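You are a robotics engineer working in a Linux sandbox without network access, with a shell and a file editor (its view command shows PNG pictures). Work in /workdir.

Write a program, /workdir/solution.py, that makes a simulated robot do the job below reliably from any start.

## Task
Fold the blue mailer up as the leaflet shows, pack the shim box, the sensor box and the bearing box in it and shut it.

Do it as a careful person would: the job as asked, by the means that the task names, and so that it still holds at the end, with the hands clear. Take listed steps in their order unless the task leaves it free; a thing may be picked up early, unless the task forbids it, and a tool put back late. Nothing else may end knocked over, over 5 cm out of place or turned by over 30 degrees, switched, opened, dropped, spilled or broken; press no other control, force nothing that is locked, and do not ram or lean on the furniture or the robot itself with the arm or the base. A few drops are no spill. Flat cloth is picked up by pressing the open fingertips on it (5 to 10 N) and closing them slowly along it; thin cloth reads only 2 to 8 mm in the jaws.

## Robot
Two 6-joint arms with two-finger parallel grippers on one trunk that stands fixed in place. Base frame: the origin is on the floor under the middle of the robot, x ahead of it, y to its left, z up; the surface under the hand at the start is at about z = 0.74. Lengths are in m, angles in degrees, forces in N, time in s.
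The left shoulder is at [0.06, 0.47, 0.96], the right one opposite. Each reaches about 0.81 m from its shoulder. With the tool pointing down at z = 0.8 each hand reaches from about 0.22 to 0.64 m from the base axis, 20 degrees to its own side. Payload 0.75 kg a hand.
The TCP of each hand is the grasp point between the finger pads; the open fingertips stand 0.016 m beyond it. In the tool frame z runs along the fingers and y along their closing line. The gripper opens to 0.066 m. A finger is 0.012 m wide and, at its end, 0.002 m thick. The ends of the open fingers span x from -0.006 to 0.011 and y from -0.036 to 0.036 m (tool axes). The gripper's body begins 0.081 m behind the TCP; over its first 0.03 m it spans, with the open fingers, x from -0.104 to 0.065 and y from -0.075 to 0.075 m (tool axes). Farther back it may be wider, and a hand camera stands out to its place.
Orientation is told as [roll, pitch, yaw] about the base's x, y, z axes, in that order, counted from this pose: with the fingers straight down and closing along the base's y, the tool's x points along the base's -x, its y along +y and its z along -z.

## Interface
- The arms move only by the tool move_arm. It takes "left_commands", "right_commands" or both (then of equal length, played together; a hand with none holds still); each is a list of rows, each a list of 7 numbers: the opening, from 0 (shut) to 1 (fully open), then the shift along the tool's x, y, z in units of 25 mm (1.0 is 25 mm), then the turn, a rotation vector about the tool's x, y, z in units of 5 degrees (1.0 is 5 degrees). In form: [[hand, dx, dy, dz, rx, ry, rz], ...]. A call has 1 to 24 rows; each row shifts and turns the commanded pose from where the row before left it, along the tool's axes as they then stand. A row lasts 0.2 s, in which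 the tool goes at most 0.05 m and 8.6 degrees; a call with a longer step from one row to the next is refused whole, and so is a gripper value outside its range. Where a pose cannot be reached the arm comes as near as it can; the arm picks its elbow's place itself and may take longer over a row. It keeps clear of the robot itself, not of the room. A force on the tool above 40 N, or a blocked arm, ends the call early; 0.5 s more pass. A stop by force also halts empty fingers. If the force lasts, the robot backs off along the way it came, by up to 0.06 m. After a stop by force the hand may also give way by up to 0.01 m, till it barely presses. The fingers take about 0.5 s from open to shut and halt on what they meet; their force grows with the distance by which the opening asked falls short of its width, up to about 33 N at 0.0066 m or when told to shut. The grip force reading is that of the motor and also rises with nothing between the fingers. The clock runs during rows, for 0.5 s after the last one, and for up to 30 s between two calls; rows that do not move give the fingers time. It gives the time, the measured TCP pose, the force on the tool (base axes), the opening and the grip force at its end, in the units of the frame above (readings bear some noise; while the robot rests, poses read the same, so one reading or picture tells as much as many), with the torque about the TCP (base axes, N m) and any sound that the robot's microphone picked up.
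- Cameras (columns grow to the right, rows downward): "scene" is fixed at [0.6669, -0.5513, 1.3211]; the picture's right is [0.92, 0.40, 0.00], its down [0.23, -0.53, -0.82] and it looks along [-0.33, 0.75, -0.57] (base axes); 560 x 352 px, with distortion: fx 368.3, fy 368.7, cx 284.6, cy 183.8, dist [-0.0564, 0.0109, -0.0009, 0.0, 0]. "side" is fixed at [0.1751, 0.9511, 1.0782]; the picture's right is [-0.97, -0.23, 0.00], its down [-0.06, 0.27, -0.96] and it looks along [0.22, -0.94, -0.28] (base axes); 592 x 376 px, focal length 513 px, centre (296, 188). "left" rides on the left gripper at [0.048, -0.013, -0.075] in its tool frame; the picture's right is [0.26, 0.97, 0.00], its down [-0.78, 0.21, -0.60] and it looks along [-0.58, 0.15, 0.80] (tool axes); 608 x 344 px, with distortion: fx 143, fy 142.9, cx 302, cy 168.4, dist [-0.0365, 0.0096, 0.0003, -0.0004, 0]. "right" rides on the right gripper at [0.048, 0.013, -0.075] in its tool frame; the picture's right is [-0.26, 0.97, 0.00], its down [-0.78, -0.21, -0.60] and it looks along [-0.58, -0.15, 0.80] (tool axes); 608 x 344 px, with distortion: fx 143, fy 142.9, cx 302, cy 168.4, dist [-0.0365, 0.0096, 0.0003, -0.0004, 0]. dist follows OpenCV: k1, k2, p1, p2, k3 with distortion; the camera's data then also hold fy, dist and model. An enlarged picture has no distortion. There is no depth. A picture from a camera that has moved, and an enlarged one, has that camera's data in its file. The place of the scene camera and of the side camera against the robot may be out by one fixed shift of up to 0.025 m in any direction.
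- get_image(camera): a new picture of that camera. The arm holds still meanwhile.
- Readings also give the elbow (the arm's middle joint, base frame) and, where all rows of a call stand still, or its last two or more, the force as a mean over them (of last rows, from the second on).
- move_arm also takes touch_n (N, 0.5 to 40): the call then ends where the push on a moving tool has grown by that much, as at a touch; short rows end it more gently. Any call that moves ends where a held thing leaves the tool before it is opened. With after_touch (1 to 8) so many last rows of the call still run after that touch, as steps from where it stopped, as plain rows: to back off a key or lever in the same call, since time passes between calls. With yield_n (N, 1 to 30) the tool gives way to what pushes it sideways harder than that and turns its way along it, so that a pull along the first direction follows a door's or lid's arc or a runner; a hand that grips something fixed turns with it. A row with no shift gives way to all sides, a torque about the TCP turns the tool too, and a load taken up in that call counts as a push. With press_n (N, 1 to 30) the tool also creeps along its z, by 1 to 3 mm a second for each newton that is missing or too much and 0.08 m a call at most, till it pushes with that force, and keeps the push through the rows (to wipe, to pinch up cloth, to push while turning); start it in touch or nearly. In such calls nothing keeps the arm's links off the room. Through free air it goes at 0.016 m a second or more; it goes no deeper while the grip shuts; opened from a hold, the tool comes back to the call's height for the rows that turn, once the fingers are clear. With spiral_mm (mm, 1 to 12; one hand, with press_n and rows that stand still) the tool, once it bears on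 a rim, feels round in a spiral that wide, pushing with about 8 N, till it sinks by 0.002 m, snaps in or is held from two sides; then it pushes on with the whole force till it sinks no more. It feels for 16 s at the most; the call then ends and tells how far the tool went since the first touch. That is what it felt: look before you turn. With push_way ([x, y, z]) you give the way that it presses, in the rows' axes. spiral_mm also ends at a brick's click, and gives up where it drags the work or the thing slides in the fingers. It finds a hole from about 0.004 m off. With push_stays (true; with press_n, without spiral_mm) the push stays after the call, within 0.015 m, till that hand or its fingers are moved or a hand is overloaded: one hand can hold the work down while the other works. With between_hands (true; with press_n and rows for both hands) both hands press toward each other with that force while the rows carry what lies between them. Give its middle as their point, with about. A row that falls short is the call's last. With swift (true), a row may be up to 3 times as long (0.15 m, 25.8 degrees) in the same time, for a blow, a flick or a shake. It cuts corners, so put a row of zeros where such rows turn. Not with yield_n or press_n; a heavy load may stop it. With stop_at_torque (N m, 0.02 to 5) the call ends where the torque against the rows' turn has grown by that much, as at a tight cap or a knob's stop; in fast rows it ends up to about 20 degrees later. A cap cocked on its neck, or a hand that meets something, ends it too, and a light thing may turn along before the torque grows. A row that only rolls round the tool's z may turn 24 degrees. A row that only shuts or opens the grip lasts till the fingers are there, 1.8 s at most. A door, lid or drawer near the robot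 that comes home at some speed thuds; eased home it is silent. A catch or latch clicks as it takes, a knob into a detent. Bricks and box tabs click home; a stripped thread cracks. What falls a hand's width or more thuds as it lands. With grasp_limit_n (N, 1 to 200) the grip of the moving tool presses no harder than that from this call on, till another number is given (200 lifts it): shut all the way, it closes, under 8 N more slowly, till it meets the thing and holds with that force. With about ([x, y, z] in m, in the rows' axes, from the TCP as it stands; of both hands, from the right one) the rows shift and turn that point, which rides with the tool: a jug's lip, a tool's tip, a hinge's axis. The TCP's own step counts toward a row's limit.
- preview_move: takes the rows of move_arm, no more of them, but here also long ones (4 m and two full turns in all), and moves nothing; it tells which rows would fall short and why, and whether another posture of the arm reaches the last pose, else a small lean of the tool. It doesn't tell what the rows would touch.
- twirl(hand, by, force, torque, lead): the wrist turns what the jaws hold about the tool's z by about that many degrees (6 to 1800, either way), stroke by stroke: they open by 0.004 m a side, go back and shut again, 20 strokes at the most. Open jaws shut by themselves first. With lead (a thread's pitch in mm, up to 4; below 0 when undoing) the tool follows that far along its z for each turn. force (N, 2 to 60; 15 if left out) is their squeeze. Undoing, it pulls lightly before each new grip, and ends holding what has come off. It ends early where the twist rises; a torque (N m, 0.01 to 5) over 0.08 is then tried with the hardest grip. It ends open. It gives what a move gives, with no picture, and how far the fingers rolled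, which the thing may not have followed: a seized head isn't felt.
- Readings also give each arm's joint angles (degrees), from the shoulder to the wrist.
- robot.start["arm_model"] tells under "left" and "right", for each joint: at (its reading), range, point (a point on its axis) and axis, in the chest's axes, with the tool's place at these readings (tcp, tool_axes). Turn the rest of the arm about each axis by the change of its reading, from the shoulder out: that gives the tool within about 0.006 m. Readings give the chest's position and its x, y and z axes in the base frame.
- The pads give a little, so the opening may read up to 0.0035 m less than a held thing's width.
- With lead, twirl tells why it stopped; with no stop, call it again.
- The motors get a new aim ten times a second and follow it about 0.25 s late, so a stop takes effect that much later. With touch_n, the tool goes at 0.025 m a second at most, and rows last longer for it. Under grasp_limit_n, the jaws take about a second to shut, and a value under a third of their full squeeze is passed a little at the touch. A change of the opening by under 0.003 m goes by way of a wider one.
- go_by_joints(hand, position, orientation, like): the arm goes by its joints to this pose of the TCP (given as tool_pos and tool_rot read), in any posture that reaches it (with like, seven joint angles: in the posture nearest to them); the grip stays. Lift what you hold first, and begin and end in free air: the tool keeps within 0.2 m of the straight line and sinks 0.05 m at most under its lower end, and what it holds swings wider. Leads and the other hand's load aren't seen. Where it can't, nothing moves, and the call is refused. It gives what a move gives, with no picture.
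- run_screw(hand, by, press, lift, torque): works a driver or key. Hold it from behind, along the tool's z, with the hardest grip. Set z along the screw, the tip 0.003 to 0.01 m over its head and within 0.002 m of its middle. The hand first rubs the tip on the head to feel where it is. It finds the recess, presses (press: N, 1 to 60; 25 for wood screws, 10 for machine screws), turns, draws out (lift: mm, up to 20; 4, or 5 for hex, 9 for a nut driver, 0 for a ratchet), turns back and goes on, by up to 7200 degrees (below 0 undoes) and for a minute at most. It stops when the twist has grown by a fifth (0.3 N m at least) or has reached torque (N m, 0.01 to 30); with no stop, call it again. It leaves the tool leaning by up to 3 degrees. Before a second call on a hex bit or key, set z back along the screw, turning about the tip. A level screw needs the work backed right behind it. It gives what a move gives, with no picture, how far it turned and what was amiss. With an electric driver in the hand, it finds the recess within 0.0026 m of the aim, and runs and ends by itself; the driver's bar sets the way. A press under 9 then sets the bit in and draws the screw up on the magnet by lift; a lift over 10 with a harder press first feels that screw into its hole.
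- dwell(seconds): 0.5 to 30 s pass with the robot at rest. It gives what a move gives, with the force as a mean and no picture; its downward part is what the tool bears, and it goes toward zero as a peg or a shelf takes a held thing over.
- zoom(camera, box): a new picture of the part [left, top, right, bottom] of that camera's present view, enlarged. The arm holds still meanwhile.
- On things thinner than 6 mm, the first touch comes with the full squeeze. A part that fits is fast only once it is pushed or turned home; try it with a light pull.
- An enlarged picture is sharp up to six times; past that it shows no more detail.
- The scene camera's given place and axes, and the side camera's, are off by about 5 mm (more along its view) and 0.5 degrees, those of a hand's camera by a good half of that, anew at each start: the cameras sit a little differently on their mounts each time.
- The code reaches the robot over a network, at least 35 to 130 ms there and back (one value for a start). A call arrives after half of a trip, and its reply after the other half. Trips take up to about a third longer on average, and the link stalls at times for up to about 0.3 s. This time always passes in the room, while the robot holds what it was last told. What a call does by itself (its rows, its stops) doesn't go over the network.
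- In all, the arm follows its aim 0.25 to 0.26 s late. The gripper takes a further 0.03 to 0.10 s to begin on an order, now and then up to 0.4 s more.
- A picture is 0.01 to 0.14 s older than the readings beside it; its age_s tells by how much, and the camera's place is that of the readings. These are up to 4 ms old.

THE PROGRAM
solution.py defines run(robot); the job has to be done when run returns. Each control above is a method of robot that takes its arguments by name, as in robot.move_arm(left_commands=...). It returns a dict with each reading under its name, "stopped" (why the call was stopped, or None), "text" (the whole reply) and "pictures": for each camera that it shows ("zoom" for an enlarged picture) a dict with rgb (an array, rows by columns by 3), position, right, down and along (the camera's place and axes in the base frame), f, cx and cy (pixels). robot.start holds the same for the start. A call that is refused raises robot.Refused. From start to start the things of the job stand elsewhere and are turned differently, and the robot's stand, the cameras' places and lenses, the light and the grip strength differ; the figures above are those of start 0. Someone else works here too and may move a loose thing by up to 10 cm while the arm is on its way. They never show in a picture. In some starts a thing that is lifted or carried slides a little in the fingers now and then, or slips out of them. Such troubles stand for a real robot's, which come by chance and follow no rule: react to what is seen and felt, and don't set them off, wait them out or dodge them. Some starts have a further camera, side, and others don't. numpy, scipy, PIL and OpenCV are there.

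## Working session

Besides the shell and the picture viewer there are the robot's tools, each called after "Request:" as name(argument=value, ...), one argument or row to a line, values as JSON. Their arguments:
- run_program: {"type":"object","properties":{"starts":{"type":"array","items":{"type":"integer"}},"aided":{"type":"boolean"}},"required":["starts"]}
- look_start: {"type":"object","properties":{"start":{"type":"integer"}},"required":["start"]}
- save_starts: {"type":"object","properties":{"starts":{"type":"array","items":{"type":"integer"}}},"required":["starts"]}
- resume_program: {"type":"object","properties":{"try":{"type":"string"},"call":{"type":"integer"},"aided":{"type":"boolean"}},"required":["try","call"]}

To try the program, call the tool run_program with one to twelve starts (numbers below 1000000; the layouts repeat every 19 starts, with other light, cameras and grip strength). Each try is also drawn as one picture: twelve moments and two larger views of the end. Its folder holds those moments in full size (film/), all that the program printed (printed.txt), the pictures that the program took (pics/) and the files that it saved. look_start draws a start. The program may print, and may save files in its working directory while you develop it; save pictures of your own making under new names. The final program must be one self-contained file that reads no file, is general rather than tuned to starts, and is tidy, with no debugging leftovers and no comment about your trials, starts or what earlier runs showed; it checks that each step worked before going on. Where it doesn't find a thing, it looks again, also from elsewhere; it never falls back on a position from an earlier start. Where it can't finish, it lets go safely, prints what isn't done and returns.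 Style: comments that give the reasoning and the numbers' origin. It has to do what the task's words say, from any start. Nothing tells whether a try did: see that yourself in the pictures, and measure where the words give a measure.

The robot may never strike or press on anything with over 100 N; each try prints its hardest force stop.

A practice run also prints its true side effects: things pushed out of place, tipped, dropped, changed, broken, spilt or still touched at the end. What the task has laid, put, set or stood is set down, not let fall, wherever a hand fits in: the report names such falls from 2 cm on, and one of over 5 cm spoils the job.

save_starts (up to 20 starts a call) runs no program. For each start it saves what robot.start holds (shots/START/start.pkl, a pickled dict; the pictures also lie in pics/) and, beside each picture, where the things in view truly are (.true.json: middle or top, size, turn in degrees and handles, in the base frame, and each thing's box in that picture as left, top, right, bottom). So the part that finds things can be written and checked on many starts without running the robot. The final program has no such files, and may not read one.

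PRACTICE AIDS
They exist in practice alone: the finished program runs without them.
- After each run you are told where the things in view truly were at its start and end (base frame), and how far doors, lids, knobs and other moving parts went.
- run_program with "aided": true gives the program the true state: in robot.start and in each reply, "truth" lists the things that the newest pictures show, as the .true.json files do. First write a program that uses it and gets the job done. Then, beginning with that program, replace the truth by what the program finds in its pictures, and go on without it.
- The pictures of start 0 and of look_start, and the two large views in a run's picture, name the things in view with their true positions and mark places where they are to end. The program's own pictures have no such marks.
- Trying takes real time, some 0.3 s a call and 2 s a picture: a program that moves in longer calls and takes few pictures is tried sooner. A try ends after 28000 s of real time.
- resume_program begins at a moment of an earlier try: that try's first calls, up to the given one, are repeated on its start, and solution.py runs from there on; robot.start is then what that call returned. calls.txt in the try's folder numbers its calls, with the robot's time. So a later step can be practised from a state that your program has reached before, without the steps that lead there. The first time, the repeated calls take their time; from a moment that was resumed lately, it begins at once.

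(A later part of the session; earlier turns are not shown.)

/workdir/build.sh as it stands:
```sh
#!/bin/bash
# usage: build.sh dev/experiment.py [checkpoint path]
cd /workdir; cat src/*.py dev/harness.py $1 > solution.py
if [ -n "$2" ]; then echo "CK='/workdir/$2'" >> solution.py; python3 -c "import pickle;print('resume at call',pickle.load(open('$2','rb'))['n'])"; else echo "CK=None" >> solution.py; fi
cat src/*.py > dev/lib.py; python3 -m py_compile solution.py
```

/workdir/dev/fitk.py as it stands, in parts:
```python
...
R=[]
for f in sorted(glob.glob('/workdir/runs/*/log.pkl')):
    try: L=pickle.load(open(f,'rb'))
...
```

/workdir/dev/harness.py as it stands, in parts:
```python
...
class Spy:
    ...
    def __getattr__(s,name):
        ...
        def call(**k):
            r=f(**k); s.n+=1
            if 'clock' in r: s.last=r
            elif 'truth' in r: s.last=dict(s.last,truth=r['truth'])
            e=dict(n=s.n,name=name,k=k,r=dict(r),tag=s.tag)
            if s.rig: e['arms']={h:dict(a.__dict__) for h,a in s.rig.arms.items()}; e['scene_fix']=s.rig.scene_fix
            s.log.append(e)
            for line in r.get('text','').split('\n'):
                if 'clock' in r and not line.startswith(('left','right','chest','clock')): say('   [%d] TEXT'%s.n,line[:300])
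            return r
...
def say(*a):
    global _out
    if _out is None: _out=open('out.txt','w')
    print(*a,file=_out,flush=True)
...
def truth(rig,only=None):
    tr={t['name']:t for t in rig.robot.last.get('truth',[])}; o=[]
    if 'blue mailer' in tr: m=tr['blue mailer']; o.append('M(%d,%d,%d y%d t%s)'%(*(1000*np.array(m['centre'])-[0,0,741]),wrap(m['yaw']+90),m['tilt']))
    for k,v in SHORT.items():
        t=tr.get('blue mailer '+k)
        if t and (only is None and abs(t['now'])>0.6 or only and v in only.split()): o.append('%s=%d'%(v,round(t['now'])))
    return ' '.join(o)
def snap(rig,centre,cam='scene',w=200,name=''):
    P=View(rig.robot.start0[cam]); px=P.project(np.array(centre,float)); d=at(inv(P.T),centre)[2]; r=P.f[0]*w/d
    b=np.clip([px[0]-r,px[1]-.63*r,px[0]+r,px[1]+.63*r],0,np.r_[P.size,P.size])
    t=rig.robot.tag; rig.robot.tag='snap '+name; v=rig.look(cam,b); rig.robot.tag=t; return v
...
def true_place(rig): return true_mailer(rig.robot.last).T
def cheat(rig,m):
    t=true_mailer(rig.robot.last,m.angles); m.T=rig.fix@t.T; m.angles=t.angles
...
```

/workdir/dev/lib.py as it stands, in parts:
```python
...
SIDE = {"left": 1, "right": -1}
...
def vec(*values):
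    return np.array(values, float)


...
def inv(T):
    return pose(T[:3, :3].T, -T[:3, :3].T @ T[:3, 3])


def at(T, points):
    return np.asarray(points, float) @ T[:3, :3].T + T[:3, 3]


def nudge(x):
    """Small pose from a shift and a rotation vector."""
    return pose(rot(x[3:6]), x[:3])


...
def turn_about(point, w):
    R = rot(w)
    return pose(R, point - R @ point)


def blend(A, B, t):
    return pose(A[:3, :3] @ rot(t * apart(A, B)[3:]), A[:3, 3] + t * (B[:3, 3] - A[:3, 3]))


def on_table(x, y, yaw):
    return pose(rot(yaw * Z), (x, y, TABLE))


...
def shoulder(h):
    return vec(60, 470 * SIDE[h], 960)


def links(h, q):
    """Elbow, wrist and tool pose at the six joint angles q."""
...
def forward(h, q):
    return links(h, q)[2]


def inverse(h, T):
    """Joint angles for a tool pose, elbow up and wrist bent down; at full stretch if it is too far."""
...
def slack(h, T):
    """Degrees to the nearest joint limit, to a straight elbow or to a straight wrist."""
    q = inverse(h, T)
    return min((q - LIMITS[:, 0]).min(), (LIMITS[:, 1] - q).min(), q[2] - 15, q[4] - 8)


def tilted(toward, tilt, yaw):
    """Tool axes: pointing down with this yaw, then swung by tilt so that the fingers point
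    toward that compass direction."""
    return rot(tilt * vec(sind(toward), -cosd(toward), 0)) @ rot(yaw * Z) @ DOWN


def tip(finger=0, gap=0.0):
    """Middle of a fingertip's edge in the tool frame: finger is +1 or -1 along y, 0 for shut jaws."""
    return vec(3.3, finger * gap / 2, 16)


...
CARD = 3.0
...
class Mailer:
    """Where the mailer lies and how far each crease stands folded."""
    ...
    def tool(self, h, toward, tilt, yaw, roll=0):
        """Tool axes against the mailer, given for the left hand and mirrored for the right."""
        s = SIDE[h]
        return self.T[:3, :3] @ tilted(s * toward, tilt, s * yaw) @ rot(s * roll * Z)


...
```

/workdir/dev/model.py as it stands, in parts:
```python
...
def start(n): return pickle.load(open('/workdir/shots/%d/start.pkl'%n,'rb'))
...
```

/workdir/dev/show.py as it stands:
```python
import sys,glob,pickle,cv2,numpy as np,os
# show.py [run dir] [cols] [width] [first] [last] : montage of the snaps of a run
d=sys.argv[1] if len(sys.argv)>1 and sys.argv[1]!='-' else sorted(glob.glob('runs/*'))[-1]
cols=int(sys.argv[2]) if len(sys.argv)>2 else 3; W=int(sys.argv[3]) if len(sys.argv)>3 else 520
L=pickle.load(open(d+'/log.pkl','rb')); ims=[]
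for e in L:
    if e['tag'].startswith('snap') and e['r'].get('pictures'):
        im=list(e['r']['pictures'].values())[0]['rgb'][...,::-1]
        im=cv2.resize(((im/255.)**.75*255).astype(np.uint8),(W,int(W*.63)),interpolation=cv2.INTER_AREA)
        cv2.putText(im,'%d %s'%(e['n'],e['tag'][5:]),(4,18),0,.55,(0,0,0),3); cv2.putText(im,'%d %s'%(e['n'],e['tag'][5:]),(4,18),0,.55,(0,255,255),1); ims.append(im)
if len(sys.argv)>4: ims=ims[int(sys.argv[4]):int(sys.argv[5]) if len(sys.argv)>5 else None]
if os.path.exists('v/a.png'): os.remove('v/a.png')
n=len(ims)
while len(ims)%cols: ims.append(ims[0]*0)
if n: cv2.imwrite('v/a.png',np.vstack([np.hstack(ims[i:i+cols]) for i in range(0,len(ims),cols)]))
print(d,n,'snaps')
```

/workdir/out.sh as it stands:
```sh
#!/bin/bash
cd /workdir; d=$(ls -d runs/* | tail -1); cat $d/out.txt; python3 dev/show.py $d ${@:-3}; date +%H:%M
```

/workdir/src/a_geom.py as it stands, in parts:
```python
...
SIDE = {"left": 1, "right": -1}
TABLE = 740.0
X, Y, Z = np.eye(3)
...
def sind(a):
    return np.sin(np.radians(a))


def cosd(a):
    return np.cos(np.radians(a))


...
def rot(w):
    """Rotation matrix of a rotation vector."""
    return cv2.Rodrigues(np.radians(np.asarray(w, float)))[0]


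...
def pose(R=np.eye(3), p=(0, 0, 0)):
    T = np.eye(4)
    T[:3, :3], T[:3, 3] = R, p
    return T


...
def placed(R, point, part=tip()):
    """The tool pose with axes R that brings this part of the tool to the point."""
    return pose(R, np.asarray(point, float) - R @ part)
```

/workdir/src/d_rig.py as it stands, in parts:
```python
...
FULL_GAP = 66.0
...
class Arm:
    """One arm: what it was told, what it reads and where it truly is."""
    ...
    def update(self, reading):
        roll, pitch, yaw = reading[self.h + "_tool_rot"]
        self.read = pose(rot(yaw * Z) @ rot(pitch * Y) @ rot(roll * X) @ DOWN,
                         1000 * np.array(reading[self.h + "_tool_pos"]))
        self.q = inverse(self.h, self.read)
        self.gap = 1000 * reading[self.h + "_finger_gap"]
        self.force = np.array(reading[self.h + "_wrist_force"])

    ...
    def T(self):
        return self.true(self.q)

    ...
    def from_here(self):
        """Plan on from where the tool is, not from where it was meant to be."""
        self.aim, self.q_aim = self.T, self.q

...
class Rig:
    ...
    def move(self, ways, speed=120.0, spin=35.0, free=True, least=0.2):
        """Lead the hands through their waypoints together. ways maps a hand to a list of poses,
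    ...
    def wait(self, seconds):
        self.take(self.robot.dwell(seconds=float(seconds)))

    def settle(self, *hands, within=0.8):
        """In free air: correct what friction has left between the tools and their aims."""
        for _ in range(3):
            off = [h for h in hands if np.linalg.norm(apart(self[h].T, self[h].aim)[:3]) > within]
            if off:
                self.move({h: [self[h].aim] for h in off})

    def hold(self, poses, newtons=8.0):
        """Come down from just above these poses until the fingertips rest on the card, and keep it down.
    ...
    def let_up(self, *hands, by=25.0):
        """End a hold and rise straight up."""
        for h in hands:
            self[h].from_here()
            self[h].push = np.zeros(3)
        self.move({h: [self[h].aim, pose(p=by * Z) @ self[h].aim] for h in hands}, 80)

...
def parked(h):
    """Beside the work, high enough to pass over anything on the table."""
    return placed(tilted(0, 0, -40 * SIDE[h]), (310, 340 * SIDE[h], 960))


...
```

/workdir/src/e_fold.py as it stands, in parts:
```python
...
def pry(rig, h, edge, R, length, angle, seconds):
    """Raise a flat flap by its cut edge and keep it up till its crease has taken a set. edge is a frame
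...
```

```bash
cd /workdir; cat > dev/tr.py <<'E'
# tr.py run first last [hands] [finger] : tips in the true mailer frame, error, force, truth per call
from model import *
import re
src=open('/workdir/dev/harness.py').read(); exec(src[src.index('SHORT='):src.index('def snap')]); exec(src[src.index('PIV='):src.index('def cheat')])
d=sys.argv[1] if sys.argv[1]!='-' else sorted(glob.glob('/workdir/runs/*'))[-1]
L=pickle.load(open(d+'/log.pkl','rb')); hands=[h for h in SIDE if len(sys.argv)<5 or h[0] in sys.argv[4]]
fin=int(sys.argv[5]) if len(sys.argv)>5 else 0
class O: pass
for e in L:
    if not int(sys.argv[2])<=e['n']<=int(sys.argv[3]) or 'clock' not in e['r']: continue
    r=O(); r.robot=O(); r.robot.last=e['r']; s='%d t%.1f'%(e['n'],e['r']['clock'])
    try: M=e.get('fix',np.eye(4))@true_place(r)
    except Exception: M=on_table(0,0,0)
    for h in hands:
        a=Arm.__new__(Arm); a.__dict__.update(e['arms'][h]); a.update(e['r']); part=tip(fin*SIDE[h],a.gap)
        p=at(inv(M)@a.T,part); s+=' %s%s e%s F%s g%.0f'%(h[0],p,at(inv(M)@a.aim,part)-p,np.round(a.force@M[:3,:3]).astype(int),a.gap)
    print(re.sub(r'\s+',' ',s).replace('[ ','['),truth(r))
E
sed -i "s/e\['scene_fix'\]=s.rig.scene_fix/e['scene_fix']=s.rig.scene_fix; e['fix']=getattr(s.rig,'fix',np.eye(4))/" dev/harness.py
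python3 dev/tr.py - 49 70 l 1
```

```text
49 t60.0 l[400.7 153.1 37.3] e[4. -0.9 2.7] F[-5 5 2] g66 M(317,-6,1 y4 t0)
50 t61.2 l[405.5 149.7 6.9] e[-0.7 0.5 0.1] F[-6 5 3] g66 M(317,-6,1 y4 t0)
51 t62.0 l[407.1 149.6 7. ] e[-2.2 0.6 0. ] F[2 -2 0] g66 M(317,-6,0 y4 t0)
52 t62.8 l[405.6 150.7 6.8] e[-0.8 -0.5 0.2] F[4 -4 -5] g66 M(317,-6,0 y4 t0)
53 t63.6 l[405.4 150.6 6.8] e[-0.6 -0.4 0.2] F[4 -4 -4] g66 M(317,-6,0 y4 t0)
54 t64.8 l[403.4 150.3 1.2] e[1.4 -0. -2.2] F[-3 3 7] g66 M(317,-6,0 y4 t0)
55 t67.7 l[404.9 142. 1.8] e[0.4 2.2 0.4] F[1 1 -3] g66 M(317,-7,0 y3 t0)
56 t69.9 l[401.5 135.6 20.1] e[4.2 3.8 3.2] F[-1 0 -6] g66 M(317,-7,0 y3 t0) Lbe=1
57 t76.5 l[402.7 134.1 23.1] e[3. 5.3 0.3] F[-1 0 -6] g66 M(317,-7,0 y3 t0) Lbe=1
58 t77.6 l[405. 157.3 20.5] e[-0.6 -1.1 1.7] F[9 -8 -5] g66 M(317,-7,0 y3 t0) Lbe=1
59 t78.5 l[405.2 152. 38.7] e[-0.5 0.2 1.3] F[1 -1 -5] g66 M(317,-7,0 y3 t0) Lbe=1
60 t79.6 l[403.8 150.3 8. ] e[1.1 -0.1 -1. ] F[-4 3 3] g66 M(317,-7,0 y3 t0) Lbe=1
61 t80.4 l[403.9 149.2 8. ] e[1. 1. -1.] F[-4 2 3] g66 M(317,-7,0 y3 t0) Lbe=1
62 t81.2 l[405.9 149.1 7.9] e[-1. 1.2 -0.9] F[-3 3 3] g66 M(317,-7,0 y3 t0) Lbe=1
63 t81.9 l[406. 150.2 7.6] e[-1.2 0. -0.6] F[-2 1 1] g66 M(317,-7,0 y3 t0) Lbe=1
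64 t83.1 l[403.9 151.4 1.2] e[0.9 -1.2 -2.2] F[-8 8 7] g66 M(317,-7,0 y3 t0) Lbe=1
65 t86.1 l[403.6 140.3 2.3] e[1.7 4. -0.1] F[3 2 -2] g66 M(317,-8,0 y3 t0) Lbe=2
66 t88.2 l[401.2 134.9 20.6] e[4.5 4.4 2.8] F[-1 0 -6] g66 M(317,-8,0 y3 t0) Lbe=1
67 t94.8 l[402.4 133.5 22.9] e[3.3 5.8 0.4] F[0 -1 -4] g66 M(317,-8,0 y3 t0) Lbe=1
68 t96.0 l[402.9 155.6 19.5] e[1.5 0.6 2.7] F[8 -8 -4] g66 M(317,-8,0 y3 t0) Lbe=1
69 t96.7 l[403.6 150.8 39.3] e[1.1 1.5 0.7] F[0 1 -4] g66 M(317,-8,0 y3 t0) Lbe=1
70 t97.9 l[405.2 149.4 10.4] e[-0.3 0.9 -3.4] F[-1 1 3] g66 M(317,-8,0 y3 t0) Lbe=1
```

```bash
cd /workdir; sed -i 's/^import re$/from lib import PANELS/' dev/tr.py
python3 - <<'E'
s=open('src/e_fold.py').read()
a=s.index('def pry')
s=s[:a]+'''def pry(rig, h, edge, R, length, angle, seconds, newtons=5.0):
    """Raise a flat flap by its cut edge and keep it up till its crease has taken a set. edge is a frame
    at the foot of the edge, with x outward; the other hand holds the card in line with it. The fingertip
    lands on the table just outside, leans on the edge hard enough to buckle the crease, and rises."""
    arm, out, holder = rig[h], edge[:3, 0], OTHER[h]
    part = tip(np.sign(R[:, 1] @ out), FULL_GAP)
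    lean, down = newtons * out, rig[holder].push

    def to(x, z):
        return placed(R, at(edge, (x, 0, z)), part)

    def leaning(legs, speed=20, least=0.2):
        rig.move({h: [(T, FULL_GAP, -share * lean + lift * Z) for T, share, lift in legs],
                  holder: [(rig[holder].aim, 0, down + share * lean) for _, share, _ in legs]}, speed, least=least)
    rig.move({h: [(to(6, 40), FULL_GAP)]}, 200, 50)
    rig.move({h: [to(4, 7)]}, 60)
    rig.settle(h)
    rig.move({h: [to(4, -0.5)]}, 15, free=False)
    z = at(inv(edge) @ arm.T, part)[2]
    arm.from_here()
    leaning([(to(-1, z), 0.5, -1), (to(-1, z), 1, 0), (to(-1, z + 1), 1, 0)], least=0.6)
    leaning([(to(-1 - length * (1 - cosd(t)), z + length * sind(t)), 1 - 0.5 * t / angle, 0)
             for t in np.linspace(0, angle, 9)[1:]])
    if seconds:
        rig.wait(seconds)
    arm.from_here()
    leaning([(arm.aim, 0, 0), (to(10, length * sind(angle)), 0, 0)], 40)
'''
open('src/e_fold.py','w').write(s)
s=open('src/a_geom.py').read()
s=s.replace('TABLE = 740.0','OTHER = {"left": "right", "right": "left"}\nTABLE = 740.0')
open('src/a_geom.py','w').write(s)
E
cat > dev/x9.py <<'E'
def experiment(rig,m):
    d=m; m=Mailer(np.eye(4)); m.__dict__.update(d)
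    for h,name,x,y,L in (('left','Lbe',88,142.5,52.5),('right','Rbe',88,142.5,52.5),('left','Lout',0,245,152)):
        o=OTHER[h]; s=SIDE[h]
        grip=placed(m.tool(o,-70,22,-20),at(m.T,(x,-40*s,CARD+1)))
        rig.move({o:[(pose(p=60*Z)@grip,0)]},200,50); rig.hold({o:grip},8)
        for tilt,N in ((12,5),(12,3),(6,5),(20,5),(12,8)):
            cheat(rig,m); n=rig.robot.n
            pry(rig,h,m.T@pose(rot(90*s*Z),(x,y*s,0)),m.tool(h,-90,tilt,0),L,14*52/L,0,N)
            out=[]
            for e in rig.robot.log[-4:]:
                class O: pass
                r=O(); r.robot=O(); r.robot.last=e['r']; out.append(truth(r,name+' Ltop Lin'*(L>60)))
            say(h,name,tilt,N,n,' | '.join(out))
        rig.let_up(o); rig.move({k:[pose(p=60*Z)@rig[k].aim,parked(k)] for k in SIDE},200,50)
E
./build.sh dev/x9.py runs/019_start1/ck_shifted.pkl
```

```text
resume at call 41
```

Request:
resume_program(
  try="019_start1",
  call=41,
  aided=true,
)

```text
start 1: the program ran to its end; ended at 255 s after 154 calls; force stops 0; side effects: none; picture: runs/020_start1/film.png
truly, at the start (base frame, m): blue mailer middle [0.298, -0.024, 0.741], turned -61.0 degrees; shim box middle [0.337, 0.45, 0.748], turned 135.0 degrees; blue mailer inside top [0.301, -0.022, 0.743], turned -61.0 degrees; sensor box middle [0.496, 0.313, 0.748], turned 99.0 degrees; bearing box middle [0.226, -0.379, 0.748], turned 143.0 degrees; blue mailer left lid wing middle [0.407, 0.16, 0.741], turned to 0.0 degrees (shut 90.0, open 0.0); blue mailer left back ear middle [0.323, 0.121, 0.741], turned to 0.0 degrees (shut 90.0, open 0.0); blue mailer right outer wall middle [0.36, -0.138, 0.741], turned to -0.0 degrees (shut 90.0, open 0.0); blue mailer right wall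 top middle [0.379, -0.173, 0.741], turned to 0.0 degrees (shut 90.0, open 0.0); blue mailer right front ear middle [0.272, -0.169, 0.741], turned to -0.0 degrees (shut 90.0, open 0.0); blue mailer right back ear middle [0.433, -0.081, 0.741], turned to 0.0 degrees (shut 90.0, open 0.0); blue mailer left inner wall middle [0.198, 0.16, 0.741], turned to 0.0 degrees (shut 90.0, open 0.0); blue mailer right inner wall middle [0.398, -0.207, 0.741], turned to 0.0 degrees (shut 90.0, open 0.0); blue mailer front wall middle [0.216, -0.068, 0.741], turned to -0.0 degrees (shut 90.0, open 0.0); blue mailer left wall top middle [0.216, 0.125, 0.741], turned to 0.0 degrees (shut 90.0, open 0.0); blue mailer back wall middle [0.379, 0.021, 0.741], turned to -0.0 degrees (shut 90.0, open 0.0)
truly, at the end (base frame, m): blue mailer middle [0.317, -0.029, 0.742], turned -82.0 degrees; shim box middle [0.337, 0.45, 0.748], turned 135.0 degrees; blue mailer inside top [0.321, -0.029, 0.743], turned -82.0 degrees; sensor box middle [0.496, 0.313, 0.748], turned 99.0 degrees; bearing box middle [0.226, -0.379, 0.748], turned 143.0 degrees; blue mailer right inner wall middle [0.347, -0.236, 0.742], turned to -0.0 degrees (shut 90.0, open 0.0); blue mailer right wall top middle [0.341, -0.197, 0.742], turned to 0.2 degrees (shut 90.0, open 0.0); blue mailer left inner wall middle [0.287, 0.178, 0.742], turned to 0.4 degrees (shut 90.0, open 0.0); blue mailer right outer wall middle [0.336, -0.158, 0.742], turned to 0.0 degrees (shut 90.0, open 0.0); blue mailer right front ear middle [0.243, -0.156, 0.742], turned to 0.0 degrees (shut 90.0, open 0.0); blue mailer left wall top middle [0.293, 0.139, 0.742], turned to 0.3 degrees (shut 90.0, open 0.0); blue mailer right back ear middle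 [0.424, -0.13, 0.742], turned to 0.0 degrees (shut 90.0, open 0.0); blue mailer left outer wall middle [0.298, 0.099, 0.742], turned to 0.2 degrees (shut 90.0, open 0.0); blue mailer left back ear middle [0.391, 0.098, 0.742], turned to 0.2 degrees (shut 90.0, open 0.0); blue mailer left front ear middle [0.21, 0.072, 0.742], turned to 0.0 degrees (shut 90.0, open 0.0); blue mailer left lid wing middle [0.483, 0.105, 0.742], turned to 0.1 degrees (shut 90.0, open 0.0)
truly, parts that move: blue mailer left lid wing turns from 90 (shut) to 0 (open) degrees: 0 at the start, 0 to 0.1 on the way, 0.1 at the end; blue mailer left back ear turns from 90 (shut) to 0 (open) degrees: 0 at the start, 0 to 1.4 on the way, 0.2 at the end; blue mailer right outer wall turns from 90 (shut) to 0 (open) degrees: -0 at the start, -0 to -0 on the way, 0 at the end; blue mailer right wall top turns from 90 (shut) to 0 (open) degrees: 0 at the start, 0 to 0.3 on the way, 0.2 at the end; blue mailer right front ear turns from 90 (shut) to 0 (open) degrees: -0 at the start, -0 to -0 on the way, 0 at the end; blue mailer right back ear turns from 90 (shut) to 0 (open) degrees: 0 at the start, 0 to 0.8 on the way, 0 at the end; blue mailer left inner wall turns from 90 (shut) to 0 (open) degrees: 0 at the start, 0 to 2 on the way, 0.4 at the end; blue mailer right inner wall turns from 90 (shut) to 0 (open) degrees: 0 at the start, 0 to 0 on the way, -0 at the end
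```

```bash
cd /workdir; ./out.sh
```

```text
left Lbe 12 5 48 M(317,-6,0 y4 t0) Lbe=0 | M(314,-2,1 y4 t0) Lbe=0 | M(314,-2,0 y4 t0) Lbe=0 | M(315,-4,1 y4 t0) Lbe=0
left Lbe 12 3 57 M(315,-4,1 y4 t0) Lbe=0 | M(316,-6,0 y4 t0) Lbe=1 | M(317,-6,0 y4 t0) Lbe=0 | M(317,-7,1 y4 t0) Lbe=0
left Lbe 6 5 66 M(317,-7,0 y4 t0) Lbe=0 | M(317,-8,1 y4 t0) Lbe=1 | M(316,-13,0 y5 t0) Lbe=1 | M(316,-13,0 y5 t0) Lbe=1
left Lbe 20 5 75 M(316,-14,1 y5 t0) Lbe=1 | M(315,-20,1 y6 t0) Lbe=1 | M(313,-26,1 y6 t0) Lbe=1 | M(314,-27,0 y6 t0) Lbe=1
left Lbe 12 8 84 M(315,-28,1 y6 t0) Lbe=1 | M(315,-39,1 y5 t0) Lbe=0 | M(315,-39,1 y5 t0) Lbe=0 | M(317,-41,1 y5 t0) Lbe=0
right Rbe 12 5 102 M(317,-41,0 y5 t0) Rbe=0 | M(311,-24,1 y6 t0) Rbe=1 | M(311,-23,1 y6 t0) Rbe=1 | M(312,-23,0 y6 t0) Rbe=1
right Rbe 12 3 108 M(312,-22,0 y6 t0) Rbe=1 | M(312,-21,1 y6 t0) Rbe=1 | M(312,-20,1 y6 t0) Rbe=1 | M(312,-20,0 y6 t0) Rbe=1
right Rbe 6 5 117 M(312,-20,0 y6 t0) Rbe=1 | M(310,-8,1 y7 t0) Rbe=1 | M(310,-8,1 y7 t0) Rbe=1 | M(311,-7,0 y7 t0) Rbe=1
right Rbe 20 5 126 M(311,-7,0 y7 t0) Rbe=1 | M(311,-7,0 y7 t0) Rbe=0 | M(311,-7,0 y7 t0) Rbe=0 | M(311,-6,1 y7 t0) Rbe=0
right Rbe 12 8 135 M(312,-6,0 y7 t0) Rbe=0 | M(310,2,1 y8 t0) Rbe=0 | M(310,2,1 y8 t0) Rbe=0 | M(311,3,1 y8 t0) Rbe=0
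left Lout 12 5 153 M(311,4,0 y8 t0) Lout=0 Ltop=0 Lin=0 | M(311,0,1 y7 t0) Lout=0 Ltop=0 Lin=0 | M(311,-2,0 y7 t0) Lout=0 Ltop=0 Lin=0 | M(311,-3,0 y7 t0) Lout=0 Ltop=0 Lin=0
left Lout 12 3 162 M(311,-3,0 y7 t0) Lout=0 Ltop=0 Lin=0 | M(312,-4,0 y7 t0) Lout=0 Ltop=0 Lin=0 | M(312,-5,0 y7 t0) Lout=0 Ltop=1 Lin=1 | M(313,-5,0 y7 t0) Lout=0 Ltop=1 Lin=1
left Lout 6 5 170 M(313,-5,0 y7 t0) Lout=0 Ltop=1 Lin=1 | M(313,-7,0 y7 t0) Lout=0 Ltop=1 Lin=1 | M(314,-9,0 y7 t0) Lout=0 Ltop=1 Lin=1 | M(314,-9,0 y7 t0) Lout=0 Ltop=1 Lin=1
left Lout 20 5 177 M(314,-9,0 y7 t0) Lout=0 Ltop=1 Lin=1 | M(314,-13,0 y7 t0) Lout=1 Ltop=1 Lin=1 | M(315,-14,0 y7 t0) Lout=5 Ltop=2 Lin=2 | M(315,-15,0 y7 t0) Lout=0 Ltop=1 Lin=1
left Lout 12 8 185 M(315,-15,0 y7 t0) Lout=0 Ltop=1 Lin=1 | M(317,-28,0 y8 t0) Lout=1 Ltop=0 Lin=0 | M(317,-29,0 y8 t0) Lout=0 Ltop=0 Lin=0 | M(317,-29,0 y8 t0) Lout=0 Ltop=0 Lin=0
runs/020_start1 0 snaps
06:42
```

```bash
cd /workdir; python3 dev/tr.py - 46 57 lr 1;  python3 dev/tr.py - 80 93 lr 1; python3 dev/tr.py - 181 186 lr 1
```

```text
Traceback (most recent call last):
  File "/workdir/dev/tr.py", line 17, in <module>
    print(re.sub(r'\s+',' ',s).replace('[ ','['),truth(r))
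          ^^
NameError: name 're' is not defined. Did you mean: 'e'? Or did you forget to import 're'?
Traceback (most recent call last):
  File "/workdir/dev/tr.py", line 17, in <module>
    print(re.sub(r'\s+',' ',s).replace('[ ','['),truth(r))
          ^^
NameError: name 're' is not defined. Did you mean: 'e'? Or did you forget to import 're'?
Traceback (most recent call last):
  File "/workdir/dev/tr.py", line 17, in <module>
    print(re.sub(r'\s+',' ',s).replace('[ ','['),truth(r))
          ^^
NameError: name 're' is not defined. Did you mean: 'e'? Or did you forget to import 're'?
```

```bash
cd /workdir; sed -i 's/^from lib import PANELS$/import re; from lib import PANELS/' dev/tr.py; python3 dev/tr.py - 44 57 lr 1;  python3 dev/tr.py - 88 93 lr 1; python3 dev/tr.py - 189 196 lr 1
```

```text
44 t54.2 l[18.5 340.8 222.1] e[1.9 2.3 -2.1] F[6 -3 -1] g0 r[86.7 -40.1 7.8] e[1.2 0. 2.2] F[6 5 -2] g0 M(317,-5,1 y4 t0)
45 t55.0 l[18.4 340.8 222. ] e[2. 2.3 -2. ] F[5 -4 -1] g0 r[86.4 -40.1 8.1] e[1.6 0. 1.9] F[-1 -1 -4] g0 M(317,-5,1 y4 t0)
46 t55.7 l[18.3 340.9 222. ] e[2.1 2.2 -2. ] F[5 -2 -1] g0 r[87.9 -40.9 8.6] e[0.1 0.8 1.4] F[7 5 -5] g0 M(317,-5,1 y4 t0)
47 t56.7 l[18.2 341. 222. ] e[2.2 2. -2. ] F[4 -3 -1] g0 r[89.3 -40.2 5.7] e[-1.3 0.1 -3.2] F[-6 -6 3] g0 M(317,-5,1 y4 t0)
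48 t57.7 l[18.1 341.1 222. ] e[2.3 2. -2. ] F[4 -3 -1] g0 r[89.5 -40.6 5.1] e[-0.1 0.5 0.5] F[3 4 3] g0 M(317,-6,1 y4 t0)
49 t59.8 l[85.3 150. 37.6] e[2.7 -1.2 2.4] F[-5 6 2] g66 r[89.6 -40.5 5. ] e[-0. 0.7 0.6] F[4 3 3] g0 M(317,-6,1 y4 t0)
50 t61.0 l[89.3 145.3 6.7] e[-1.3 1.5 0.3] F[-3 4 3] g66 r[89.6 -40.5 5. ] e[-0. 0.7 0.6] F[3 3 4] g0 M(317,-6,0 y4 t0)
51 t61.8 l[88.6 146.9 5.8] e[-0.6 -0.1 1.2] F[7 -7 -4] g66 r[89.6 -40.5 5. ] e[-0. 0.7 0.6] F[3 4 4] g0 M(317,-6,0 y4 t0)
52 t62.5 l[88.7 147.8 5.4] e[-0.7 -1. 1.6] F[8 -8 -6] g66 r[89.6 -40.5 5. ] e[-0. 0.7 0.6] F[3 3 4] g0 M(317,-6,0 y4 t0)
53 t63.3 l[88.2 147.5 5.5] e[-0.3 -0.7 1.5] F[5 -6 -6] g66 r[89.6 -40.5 5. ] e[-0. 0.7 0.6] F[3 4 4] g0 M(317,-6,0 y4 t0)
54 t64.5 l[88.7 145.9 3.3] e[-0.8 1. -3.8] F[0 -1 3] g66 r[89.6 -40.5 5. ] e[-0. 0.8 0.6] F[3 3 3] g0 M(317,-6,0 y4 t0)
55 t66.9 l[82.3 125.5 8.3] e[8.2 12.7 -4. ] F[-4 4 -2] g66 r[80.4 -32.5 5.1] e[12.2 -10.9 0.6] F[0 0 1] g0 M(314,-2,1 y4 t0)
56 t69.0 l[85.5 126.5 17.1] e[5.1 10.3 -1.2] F[4 -4 -5] g66 r[83.6 -35.3 4.8] e[9.1 -7.9 0.8] F[-2 -1 3] g0 M(314,-2,0 y4 t0)
57 t70.4 l[90.3 150.8 11. ] e[-0.3 0.1 1.6] F[8 -8 -5] g66 r[83.2 -35.5 4.7] e[8.8 -6.2 1. ] F[-5 0 5] g0 M(315,-4,1 y4 t0)
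88 t108.2 l[87.4 147.5 6.4] e[-0.4 -0.1 0.6] F[4 -7 -4] g66 r[86.6 -16.5 4.7] e[6.4 -3.9 0.9] F[-4 -1 4] g0 M(315,-28,0 y6 t0) Lbe=1
89 t108.9 l[87.2 147. 6.1] e[-0.4 0.4 0.9] F[8 -8 -4] g66 r[86.7 -16.5 4.7] e[6.3 -3.9 0.9] F[-4 -1 3] g0 M(315,-28,0 y6 t0) Lbe=1
90 t110.1 l[86.5 147. 1.1] e[0.4 0.5 -1.6] F[2 -1 6] g66 r[86.6 -16.7 4.7] e[6.2 -3.7 0.9] F[-4 -2 4] g0 M(315,-28,1 y6 t0) Lbe=1
91 t112.7 l[72. 134.8 5.2] e[15.2 19.5 -3.1] F[5 -4 -5] g66 r[75.4 10.4 6. ] e[18.6 -18.9 -0.4] F[-2 -3 3] g0 M(315,-39,1 y5 t0)
92 t114.9 l[78.4 141.5 16.2] e[8.7 11.3 -2.5] F[1 -3 -5] g66 r[84.7 1.3 5.5] e[9.2 -9.7 0.1] F[-1 0 1] g0 M(315,-39,1 y5 t0)
93 t116.4 l[85.2 170.2 11.3] e[0.2 -2.8 1.2] F[7 -8 -4] g66 r[88.3 -3.6 5. ] e[4.3 -2.8 0.7] F[-5 -2 4] g0 M(317,-41,1 y5 t0)
189 t244.2 l[0.4 248.5 7. ] e[-0.4 0.5 0. ] F[1 -2 1] g66 r[-6.7 -25.2 4.2] e[5. -5.2 0.1] F[2 5 6] g0 M(315,-15,0 y7 t0) Ltop=1 Lin=1
190 t245.4 l[-0.6 250.2 1.2] e[0.6 -1.2 -1.7] F[-4 5 16] g66 r[-6.6 -25.3 4.4] e[4.8 -5. -0.1] F[2 5 5] g0 M(315,-15,0 y7 t0) Ltop=1 Lin=1
191 t247.8 l[2.3 244.1 5.7] e[3.5 13.2 -3.5] F[0 -2 -6] g66 r[-17. -3.4 5. ] e[15.1 -13.6 -0.7] F[-2 -1 2] g0 M(317,-28,0 y8 t0) Lout=1
192 t249.9 l[6.1 246.1 17.7] e[-0.2 11.3 -3.8] F[2 -4 -6] g66 r[-12.3 -7.5 4.4] e[10.2 -8.9 -0. ] F[-2 -1 3] g0 M(317,-29,0 y8 t0)
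193 t251.3 l[8.3 268.1 12.8] e[-2.1 1.2 -0.2] F[4 -5 -5] g66 r[-11.9 -7.9 4.3] e[9.6 -8.1 -0. ] F[-5 0 6] g0 M(317,-29,0 y8 t0)
194 t252.5 l[8.6 268.7 12.9] e[-2.1 1. -0.3] F[3 -4 -6] g66 r[-12.8 -8.3 27.7] e[0.9 0.7 1.6] F[4 3 -6] g0 M(317,-29,1 y8 t0)
195 t255.2 l[69.4 386.8 219.3] e[2.3 -0.3 0.7] F[0 0 -5] g66 r[-50.5 -305.4 218.3] e[-0.6 -3. 1.7] F[7 3 0] g0 M(317,-29,1 y8 t0)
```

```bash
cd /workdir; cat > dev/fitf.py <<'E'
from model import *
R=[]
for f in sorted(glob.glob('/workdir/runs/*/log.pkl')):
    try: L=pickle.load(open(f,'rb'))
    except Exception: continue
    prev={}
    for e in L:
        if 'arms' not in e or 'clock' not in e['r']: continue
        if e['r']['stopped']: break
        for h in SIDE:
            a=Arm.__new__(Arm); a.__dict__.update(e['arms'][h]); q0=a.q; a.update(e['r']); q=a.q; qc=inverse(h,a.command)
            rows=e['k'].get(h+'_commands')
            if not rows or len(rows)==24 or qc[1]>69 or qc[4]<15 or np.any(getattr(a,'push',0)) or min(at(a.T,tip(s,a.gap))[2] for s in (1,-1))<747: continue
            back=inverse(h,a.command@inv(nudge(np.array(rows[-1][1:])*vec(25,25,25,5,5,5))))
            el,w,_=links(h,q); out=np.linalg.norm((w-shoulder(h))[:2])/1000; out2=np.linalg.norm((w-el)[:2])/1000
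            R.append((f.split('/')[3],h,qc-q,q-q0,qc-back,out,out2,q,e['n']))
pickle.dump(R,open('/tmp/R.pkl','wb'))
for st in ('start1','start3','start14'):
  for h in SIDE:
    o=[]
    for j in range(6):
        S=[r for r in R if r[0].endswith(st) and r[1]==h and abs(r[3][j])>.3 and r[3][j]*r[4][j]>0]
        if len(S)<8: o.append('-'); continue
        k=5 if j<2 else 6
        A=np.array([[1,np.sign(r[3][j]),r[k]-(.42 if k==5 else .22),r[4][j]] for r in S]); b=np.array([r[2][j] for r in S]); x=np.linalg.lstsq(A,b,rcond=None)[0]
        o.append('n%d b%.2f f%.2f s%.1f v%.2f rms%.2f |'%(len(S),*x,np.std(A@x-b)))
    print(st,h,*o)
E
cd dev; python3 fitf.py
```

```text
start1 left n45 b0.14 f0.14 s-0.6 v-0.01 rms0.22 | n58 b-0.40 f0.87 s-3.7 v-0.01 rms0.19 | n54 b0.20 f0.26 s0.4 v0.07 rms0.31 | n60 b0.31 f0.10 s-1.2 v0.03 rms0.36 | n66 b-0.18 f0.24 s-2.9 v0.05 rms0.35 | n75 b-0.13 f0.11 s0.9 v0.01 rms0.43 |
start1 right n30 b-0.06 f0.03 s-0.6 v-0.00 rms0.15 | n43 b-0.28 f0.90 s-5.7 v-0.06 rms0.60 | n34 b0.31 f0.54 s-4.5 v-0.05 rms0.56 | n47 b-0.06 f0.21 s-3.7 v0.02 rms0.37 | n48 b-0.29 f0.09 s0.8 v0.10 rms0.42 | n58 b-0.11 f0.04 s1.6 v0.02 rms0.33 |
start3 left n174 b0.29 f0.15 s2.0 v-0.03 rms0.64 | n159 b-0.37 f0.70 s-2.9 v0.06 rms0.25 | n176 b0.14 f0.24 s1.2 v0.13 rms0.27 | n155 b0.54 f0.10 s2.4 v0.06 rms0.34 | n153 b-0.08 f0.10 s-2.2 v0.07 rms0.24 | n176 b-0.31 f0.05 s0.7 v0.03 rms0.39 |
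start3 right n49 b0.01 f0.21 s-0.5 v-0.05 rms0.14 | n48 b-0.03 f0.71 s-2.5 v0.01 rms0.20 | n40 b-0.15 f0.44 s-2.5 v-0.01 rms0.17 | n54 b-0.45 f0.08 s-0.4 v0.03 rms0.38 | n42 b-0.00 f0.20 s3.5 v-0.02 rms0.25 | n54 b0.31 f0.07 s2.0 v0.01 rms0.34 |
start14 left n32 b-0.02 f0.13 s-0.8 v-0.02 rms0.10 | n24 b-0.41 f0.69 s-2.6 v0.04 rms0.13 | n27 b0.03 f0.41 s-4.8 v0.03 rms0.12 | n28 b0.45 f0.19 s-9.6 v0.03 rms0.28 | n29 b0.03 f0.21 s1.7 v0.01 rms0.14 | n25 b-0.26 f-0.12 s9.6 v0.05 rms0.26 |
start14 right n30 b0.03 f0.11 s0.1 v-0.01 rms0.09 | n27 b-0.35 f0.71 s-2.8 v-0.00 rms0.11 | n29 b0.01 f0.39 s-2.7 v0.04 rms0.13 | n32 b-0.27 f0.12 s-9.5 v0.06 rms0.29 | n26 b-0.05 f0.10 s5.2 v0.11 rms0.14 | n25 b0.14 f0.00 s9.4 v0.07 rms0.30 |
```

```bash
cd /workdir; cat > dev/fitf2.py <<'E'
from model import *
R=pickle.load(open('/tmp/R.pkl','rb'))
np.set_printoptions(precision=2)
for st in ('start1','start3','start14'):
  for h in SIDE:
    S=[r for r in R if r[0].endswith(st) and r[1]==h and r[0][:3] not in('012','017','018')][::1 if st!='start3' or h=='right' else 2]
    s0=start(int(st[5:])); a=Arm(h,s0); T0=a.read
    C=[forward(h,r[7]+r[2]) for r in S]; Q=np.array([r[7] for r in S]); sg=np.array([np.sign(r[3]) for r in S]); use=np.array([(abs(r[3])>.3)&(r[3]*r[4]>0) for r in S])
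    o1=np.array([r[5] for r in S]); o2=np.array([r[6] for r in S])
    def err(x):
        D=pose(p=x[:3])@turn_about(T0[:3,3],x[3:6]); L=np.array([inverse(h,D@c) for c in C])-Q-sg*x[6:12]
        L[:,1]-=x[12]*o1+x[14]*sg[:,1]*(o1-.42); L[:,2]-=x[13]*o2
        return L*use
    for free in (0,1):
        w=np.r_[[1e-3 if free else 1e3]*6,[1e-3]*9]
        x=least_squares(lambda x:np.r_[err(x).ravel(),w*x],np.zeros(15),loss='soft_l1',f_scale=.15).x; e=err(x)
        print(st,h,len(S),'D',x[:6],'f',x[6:12],'sag',x[12:],'mad',np.array([1.48*np.median(abs(e[use[:,j],j])) for j in range(6)]))
    print('   start rot',s0[h+'_tool_rot'],s0[h+'_tool_pos'])
E
cd dev; python3 fitf2.py
```

```text
start1 left 80 D [ 0. -0.  0.  0. -0.  0.] f [0.04 0.81 0.46 0.24 0.36 0.15] sag [-1.08  0.53  2.46] mad [0.18 0.2  0.23 0.44 0.35 0.46]
start1 left 80 D [ 2.04 -0.71  3.83 -0.39 -0.69 -0.01] f [0.07 0.83 0.46 0.13 0.26 0.11] sag [-1.76 -1.82  2.15] mad [0.21 0.19 0.34 0.32 0.39 0.48]
   start rot [0.4, 0.7, -0.3] [0.365, 0.2815, 0.9783]
start1 right 62 D [ 0.  0.  0.  0. -0. -0.] f [0.01 0.71 0.41 0.33 0.44 0.11] sag [-1.45  1.69  4.41] mad [0.12 0.29 0.57 0.51 0.4  0.35]
start1 right 62 D [ 0.94  1.68  7.65  0.97 -0.76 -0.03] f [0.02 0.73 0.49 0.22 0.28 0.11] sag [-2.46 -1.76  3.64] mad [0.13 0.29 0.26 0.25 0.28 0.34]
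   start rot [-0.7, 0.5, 0.2] [0.3327, -0.1169, 1.0344]
start3 left 106 D [ 0. -0.  0.  0.  0.  0.] f [0.11 0.8  0.33 0.24 0.2  0.28] sag [-0.98  0.55  2.34] mad [0.19 0.17 0.26 0.74 0.25 0.52]
start3 left 106 D [ 1.27  0.07  5.73 -0.23 -0.89  0.01] f [0.13 0.8  0.35 0.19 0.17 0.18] sag [-2.5  -1.48  2.03] mad [0.13 0.13 0.24 0.3  0.23 0.4 ]
   start rot [0.2, 0.7, -0.1] [0.3893, 0.3487, 1.0045]
start3 right 70 D [ 0. -0. -0.  0.  0.  0.] f [ 0.14  0.73  0.44  0.32  0.13 -0.12] sag [-0.16 -0.85  2.22] mad [0.12 0.24 0.17 0.6  0.27 0.47]
start3 right 70 D [ 0.06  0.58  8.39  0.92 -0.59  0.07] f [0.16 0.75 0.47 0.06 0.19 0.14] sag [-1.91 -1.86  2.08] mad [0.14 0.15 0.12 0.17 0.17 0.25]
   start rot [-0.8, 0.6, 0.2] [0.3476, -0.056, 0.9917]
start14 left 39 D [ 0. -0.  0.  0.  0.  0.] f [ 0.09  0.86  0.42  0.04  0.21 -0.01] sag [-0.75 -0.06  2.3 ] mad [0.1  0.11 0.18 0.43 0.16 0.44]
start14 left 39 D [ 1.89 -1.01 10.78 -0.8  -1.63 -0.13] f [ 0.1   0.85  0.43  0.21  0.21 -0.02] sag [-3.71 -3.58  2.11] mad [0.09 0.1  0.17 0.13 0.19 0.18]
   start rot [0.4, 0.8, -0.1] [0.3855, 0.2837, 1.0087]
start14 right 39 D [ 0. -0.  0.  0.  0.  0.] f [ 0.1   0.84  0.42  0.36  0.19 -0.09] sag [-0.54 -0.12  2.28] mad [0.09 0.1  0.09 0.66 0.21 0.5 ]
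start14 right 39 D [ 1.25  1.14 11.29  1.06 -1.12  0.  ] f [0.11 0.79 0.43 0.12 0.18 0.1 ] sag [-3.49 -2.01  1.45] mad [0.07 0.09 0.12 0.19 0.15 0.35]
   start rot [-0.7, 0.6, 0.2] [0.3362, -0.1044, 0.9741]
```

```bash
cd /workdir; cat > dev/x10.py <<'E'
def experiment(rig):
    g=np.random.default_rng(int(1e4*rig['left'].read[0,3]))
    def pick(h,near):
        s=SIDE[h]
        for _ in range(5000):
            if near: T=rig[h].aim@nudge(np.r_[g.normal(0,12,3),g.normal(0,2,3)])
            else: T=placed(tilted(s*g.uniform(-130,10),g.uniform(0,60),s*g.uniform(-130,10)),(g.uniform(300,470),s*g.uniform(110,330),g.uniform(840,930)))
            p=at(T,tip())
            if 290<p[0]<480 and 105<s*p[1]<340 and 830<p[2]<950 and min(slack(h,blend(rig[h].aim,T,t)) for t in (.2,.4,.6,.8,1))>10: return T
    rig.move({h:[parked(h)] for h in SIDE},200,40)
    for i in range(75):
        rig.move({h:[pick(h,i%3)] for h in SIDE},g.choice([30,80]) if i%3 else g.choice([80,200]),40,free=False)
        if i%5==4: rig.wait(2)
E
./build.sh dev/x10.py
```

```text
(no output)
```

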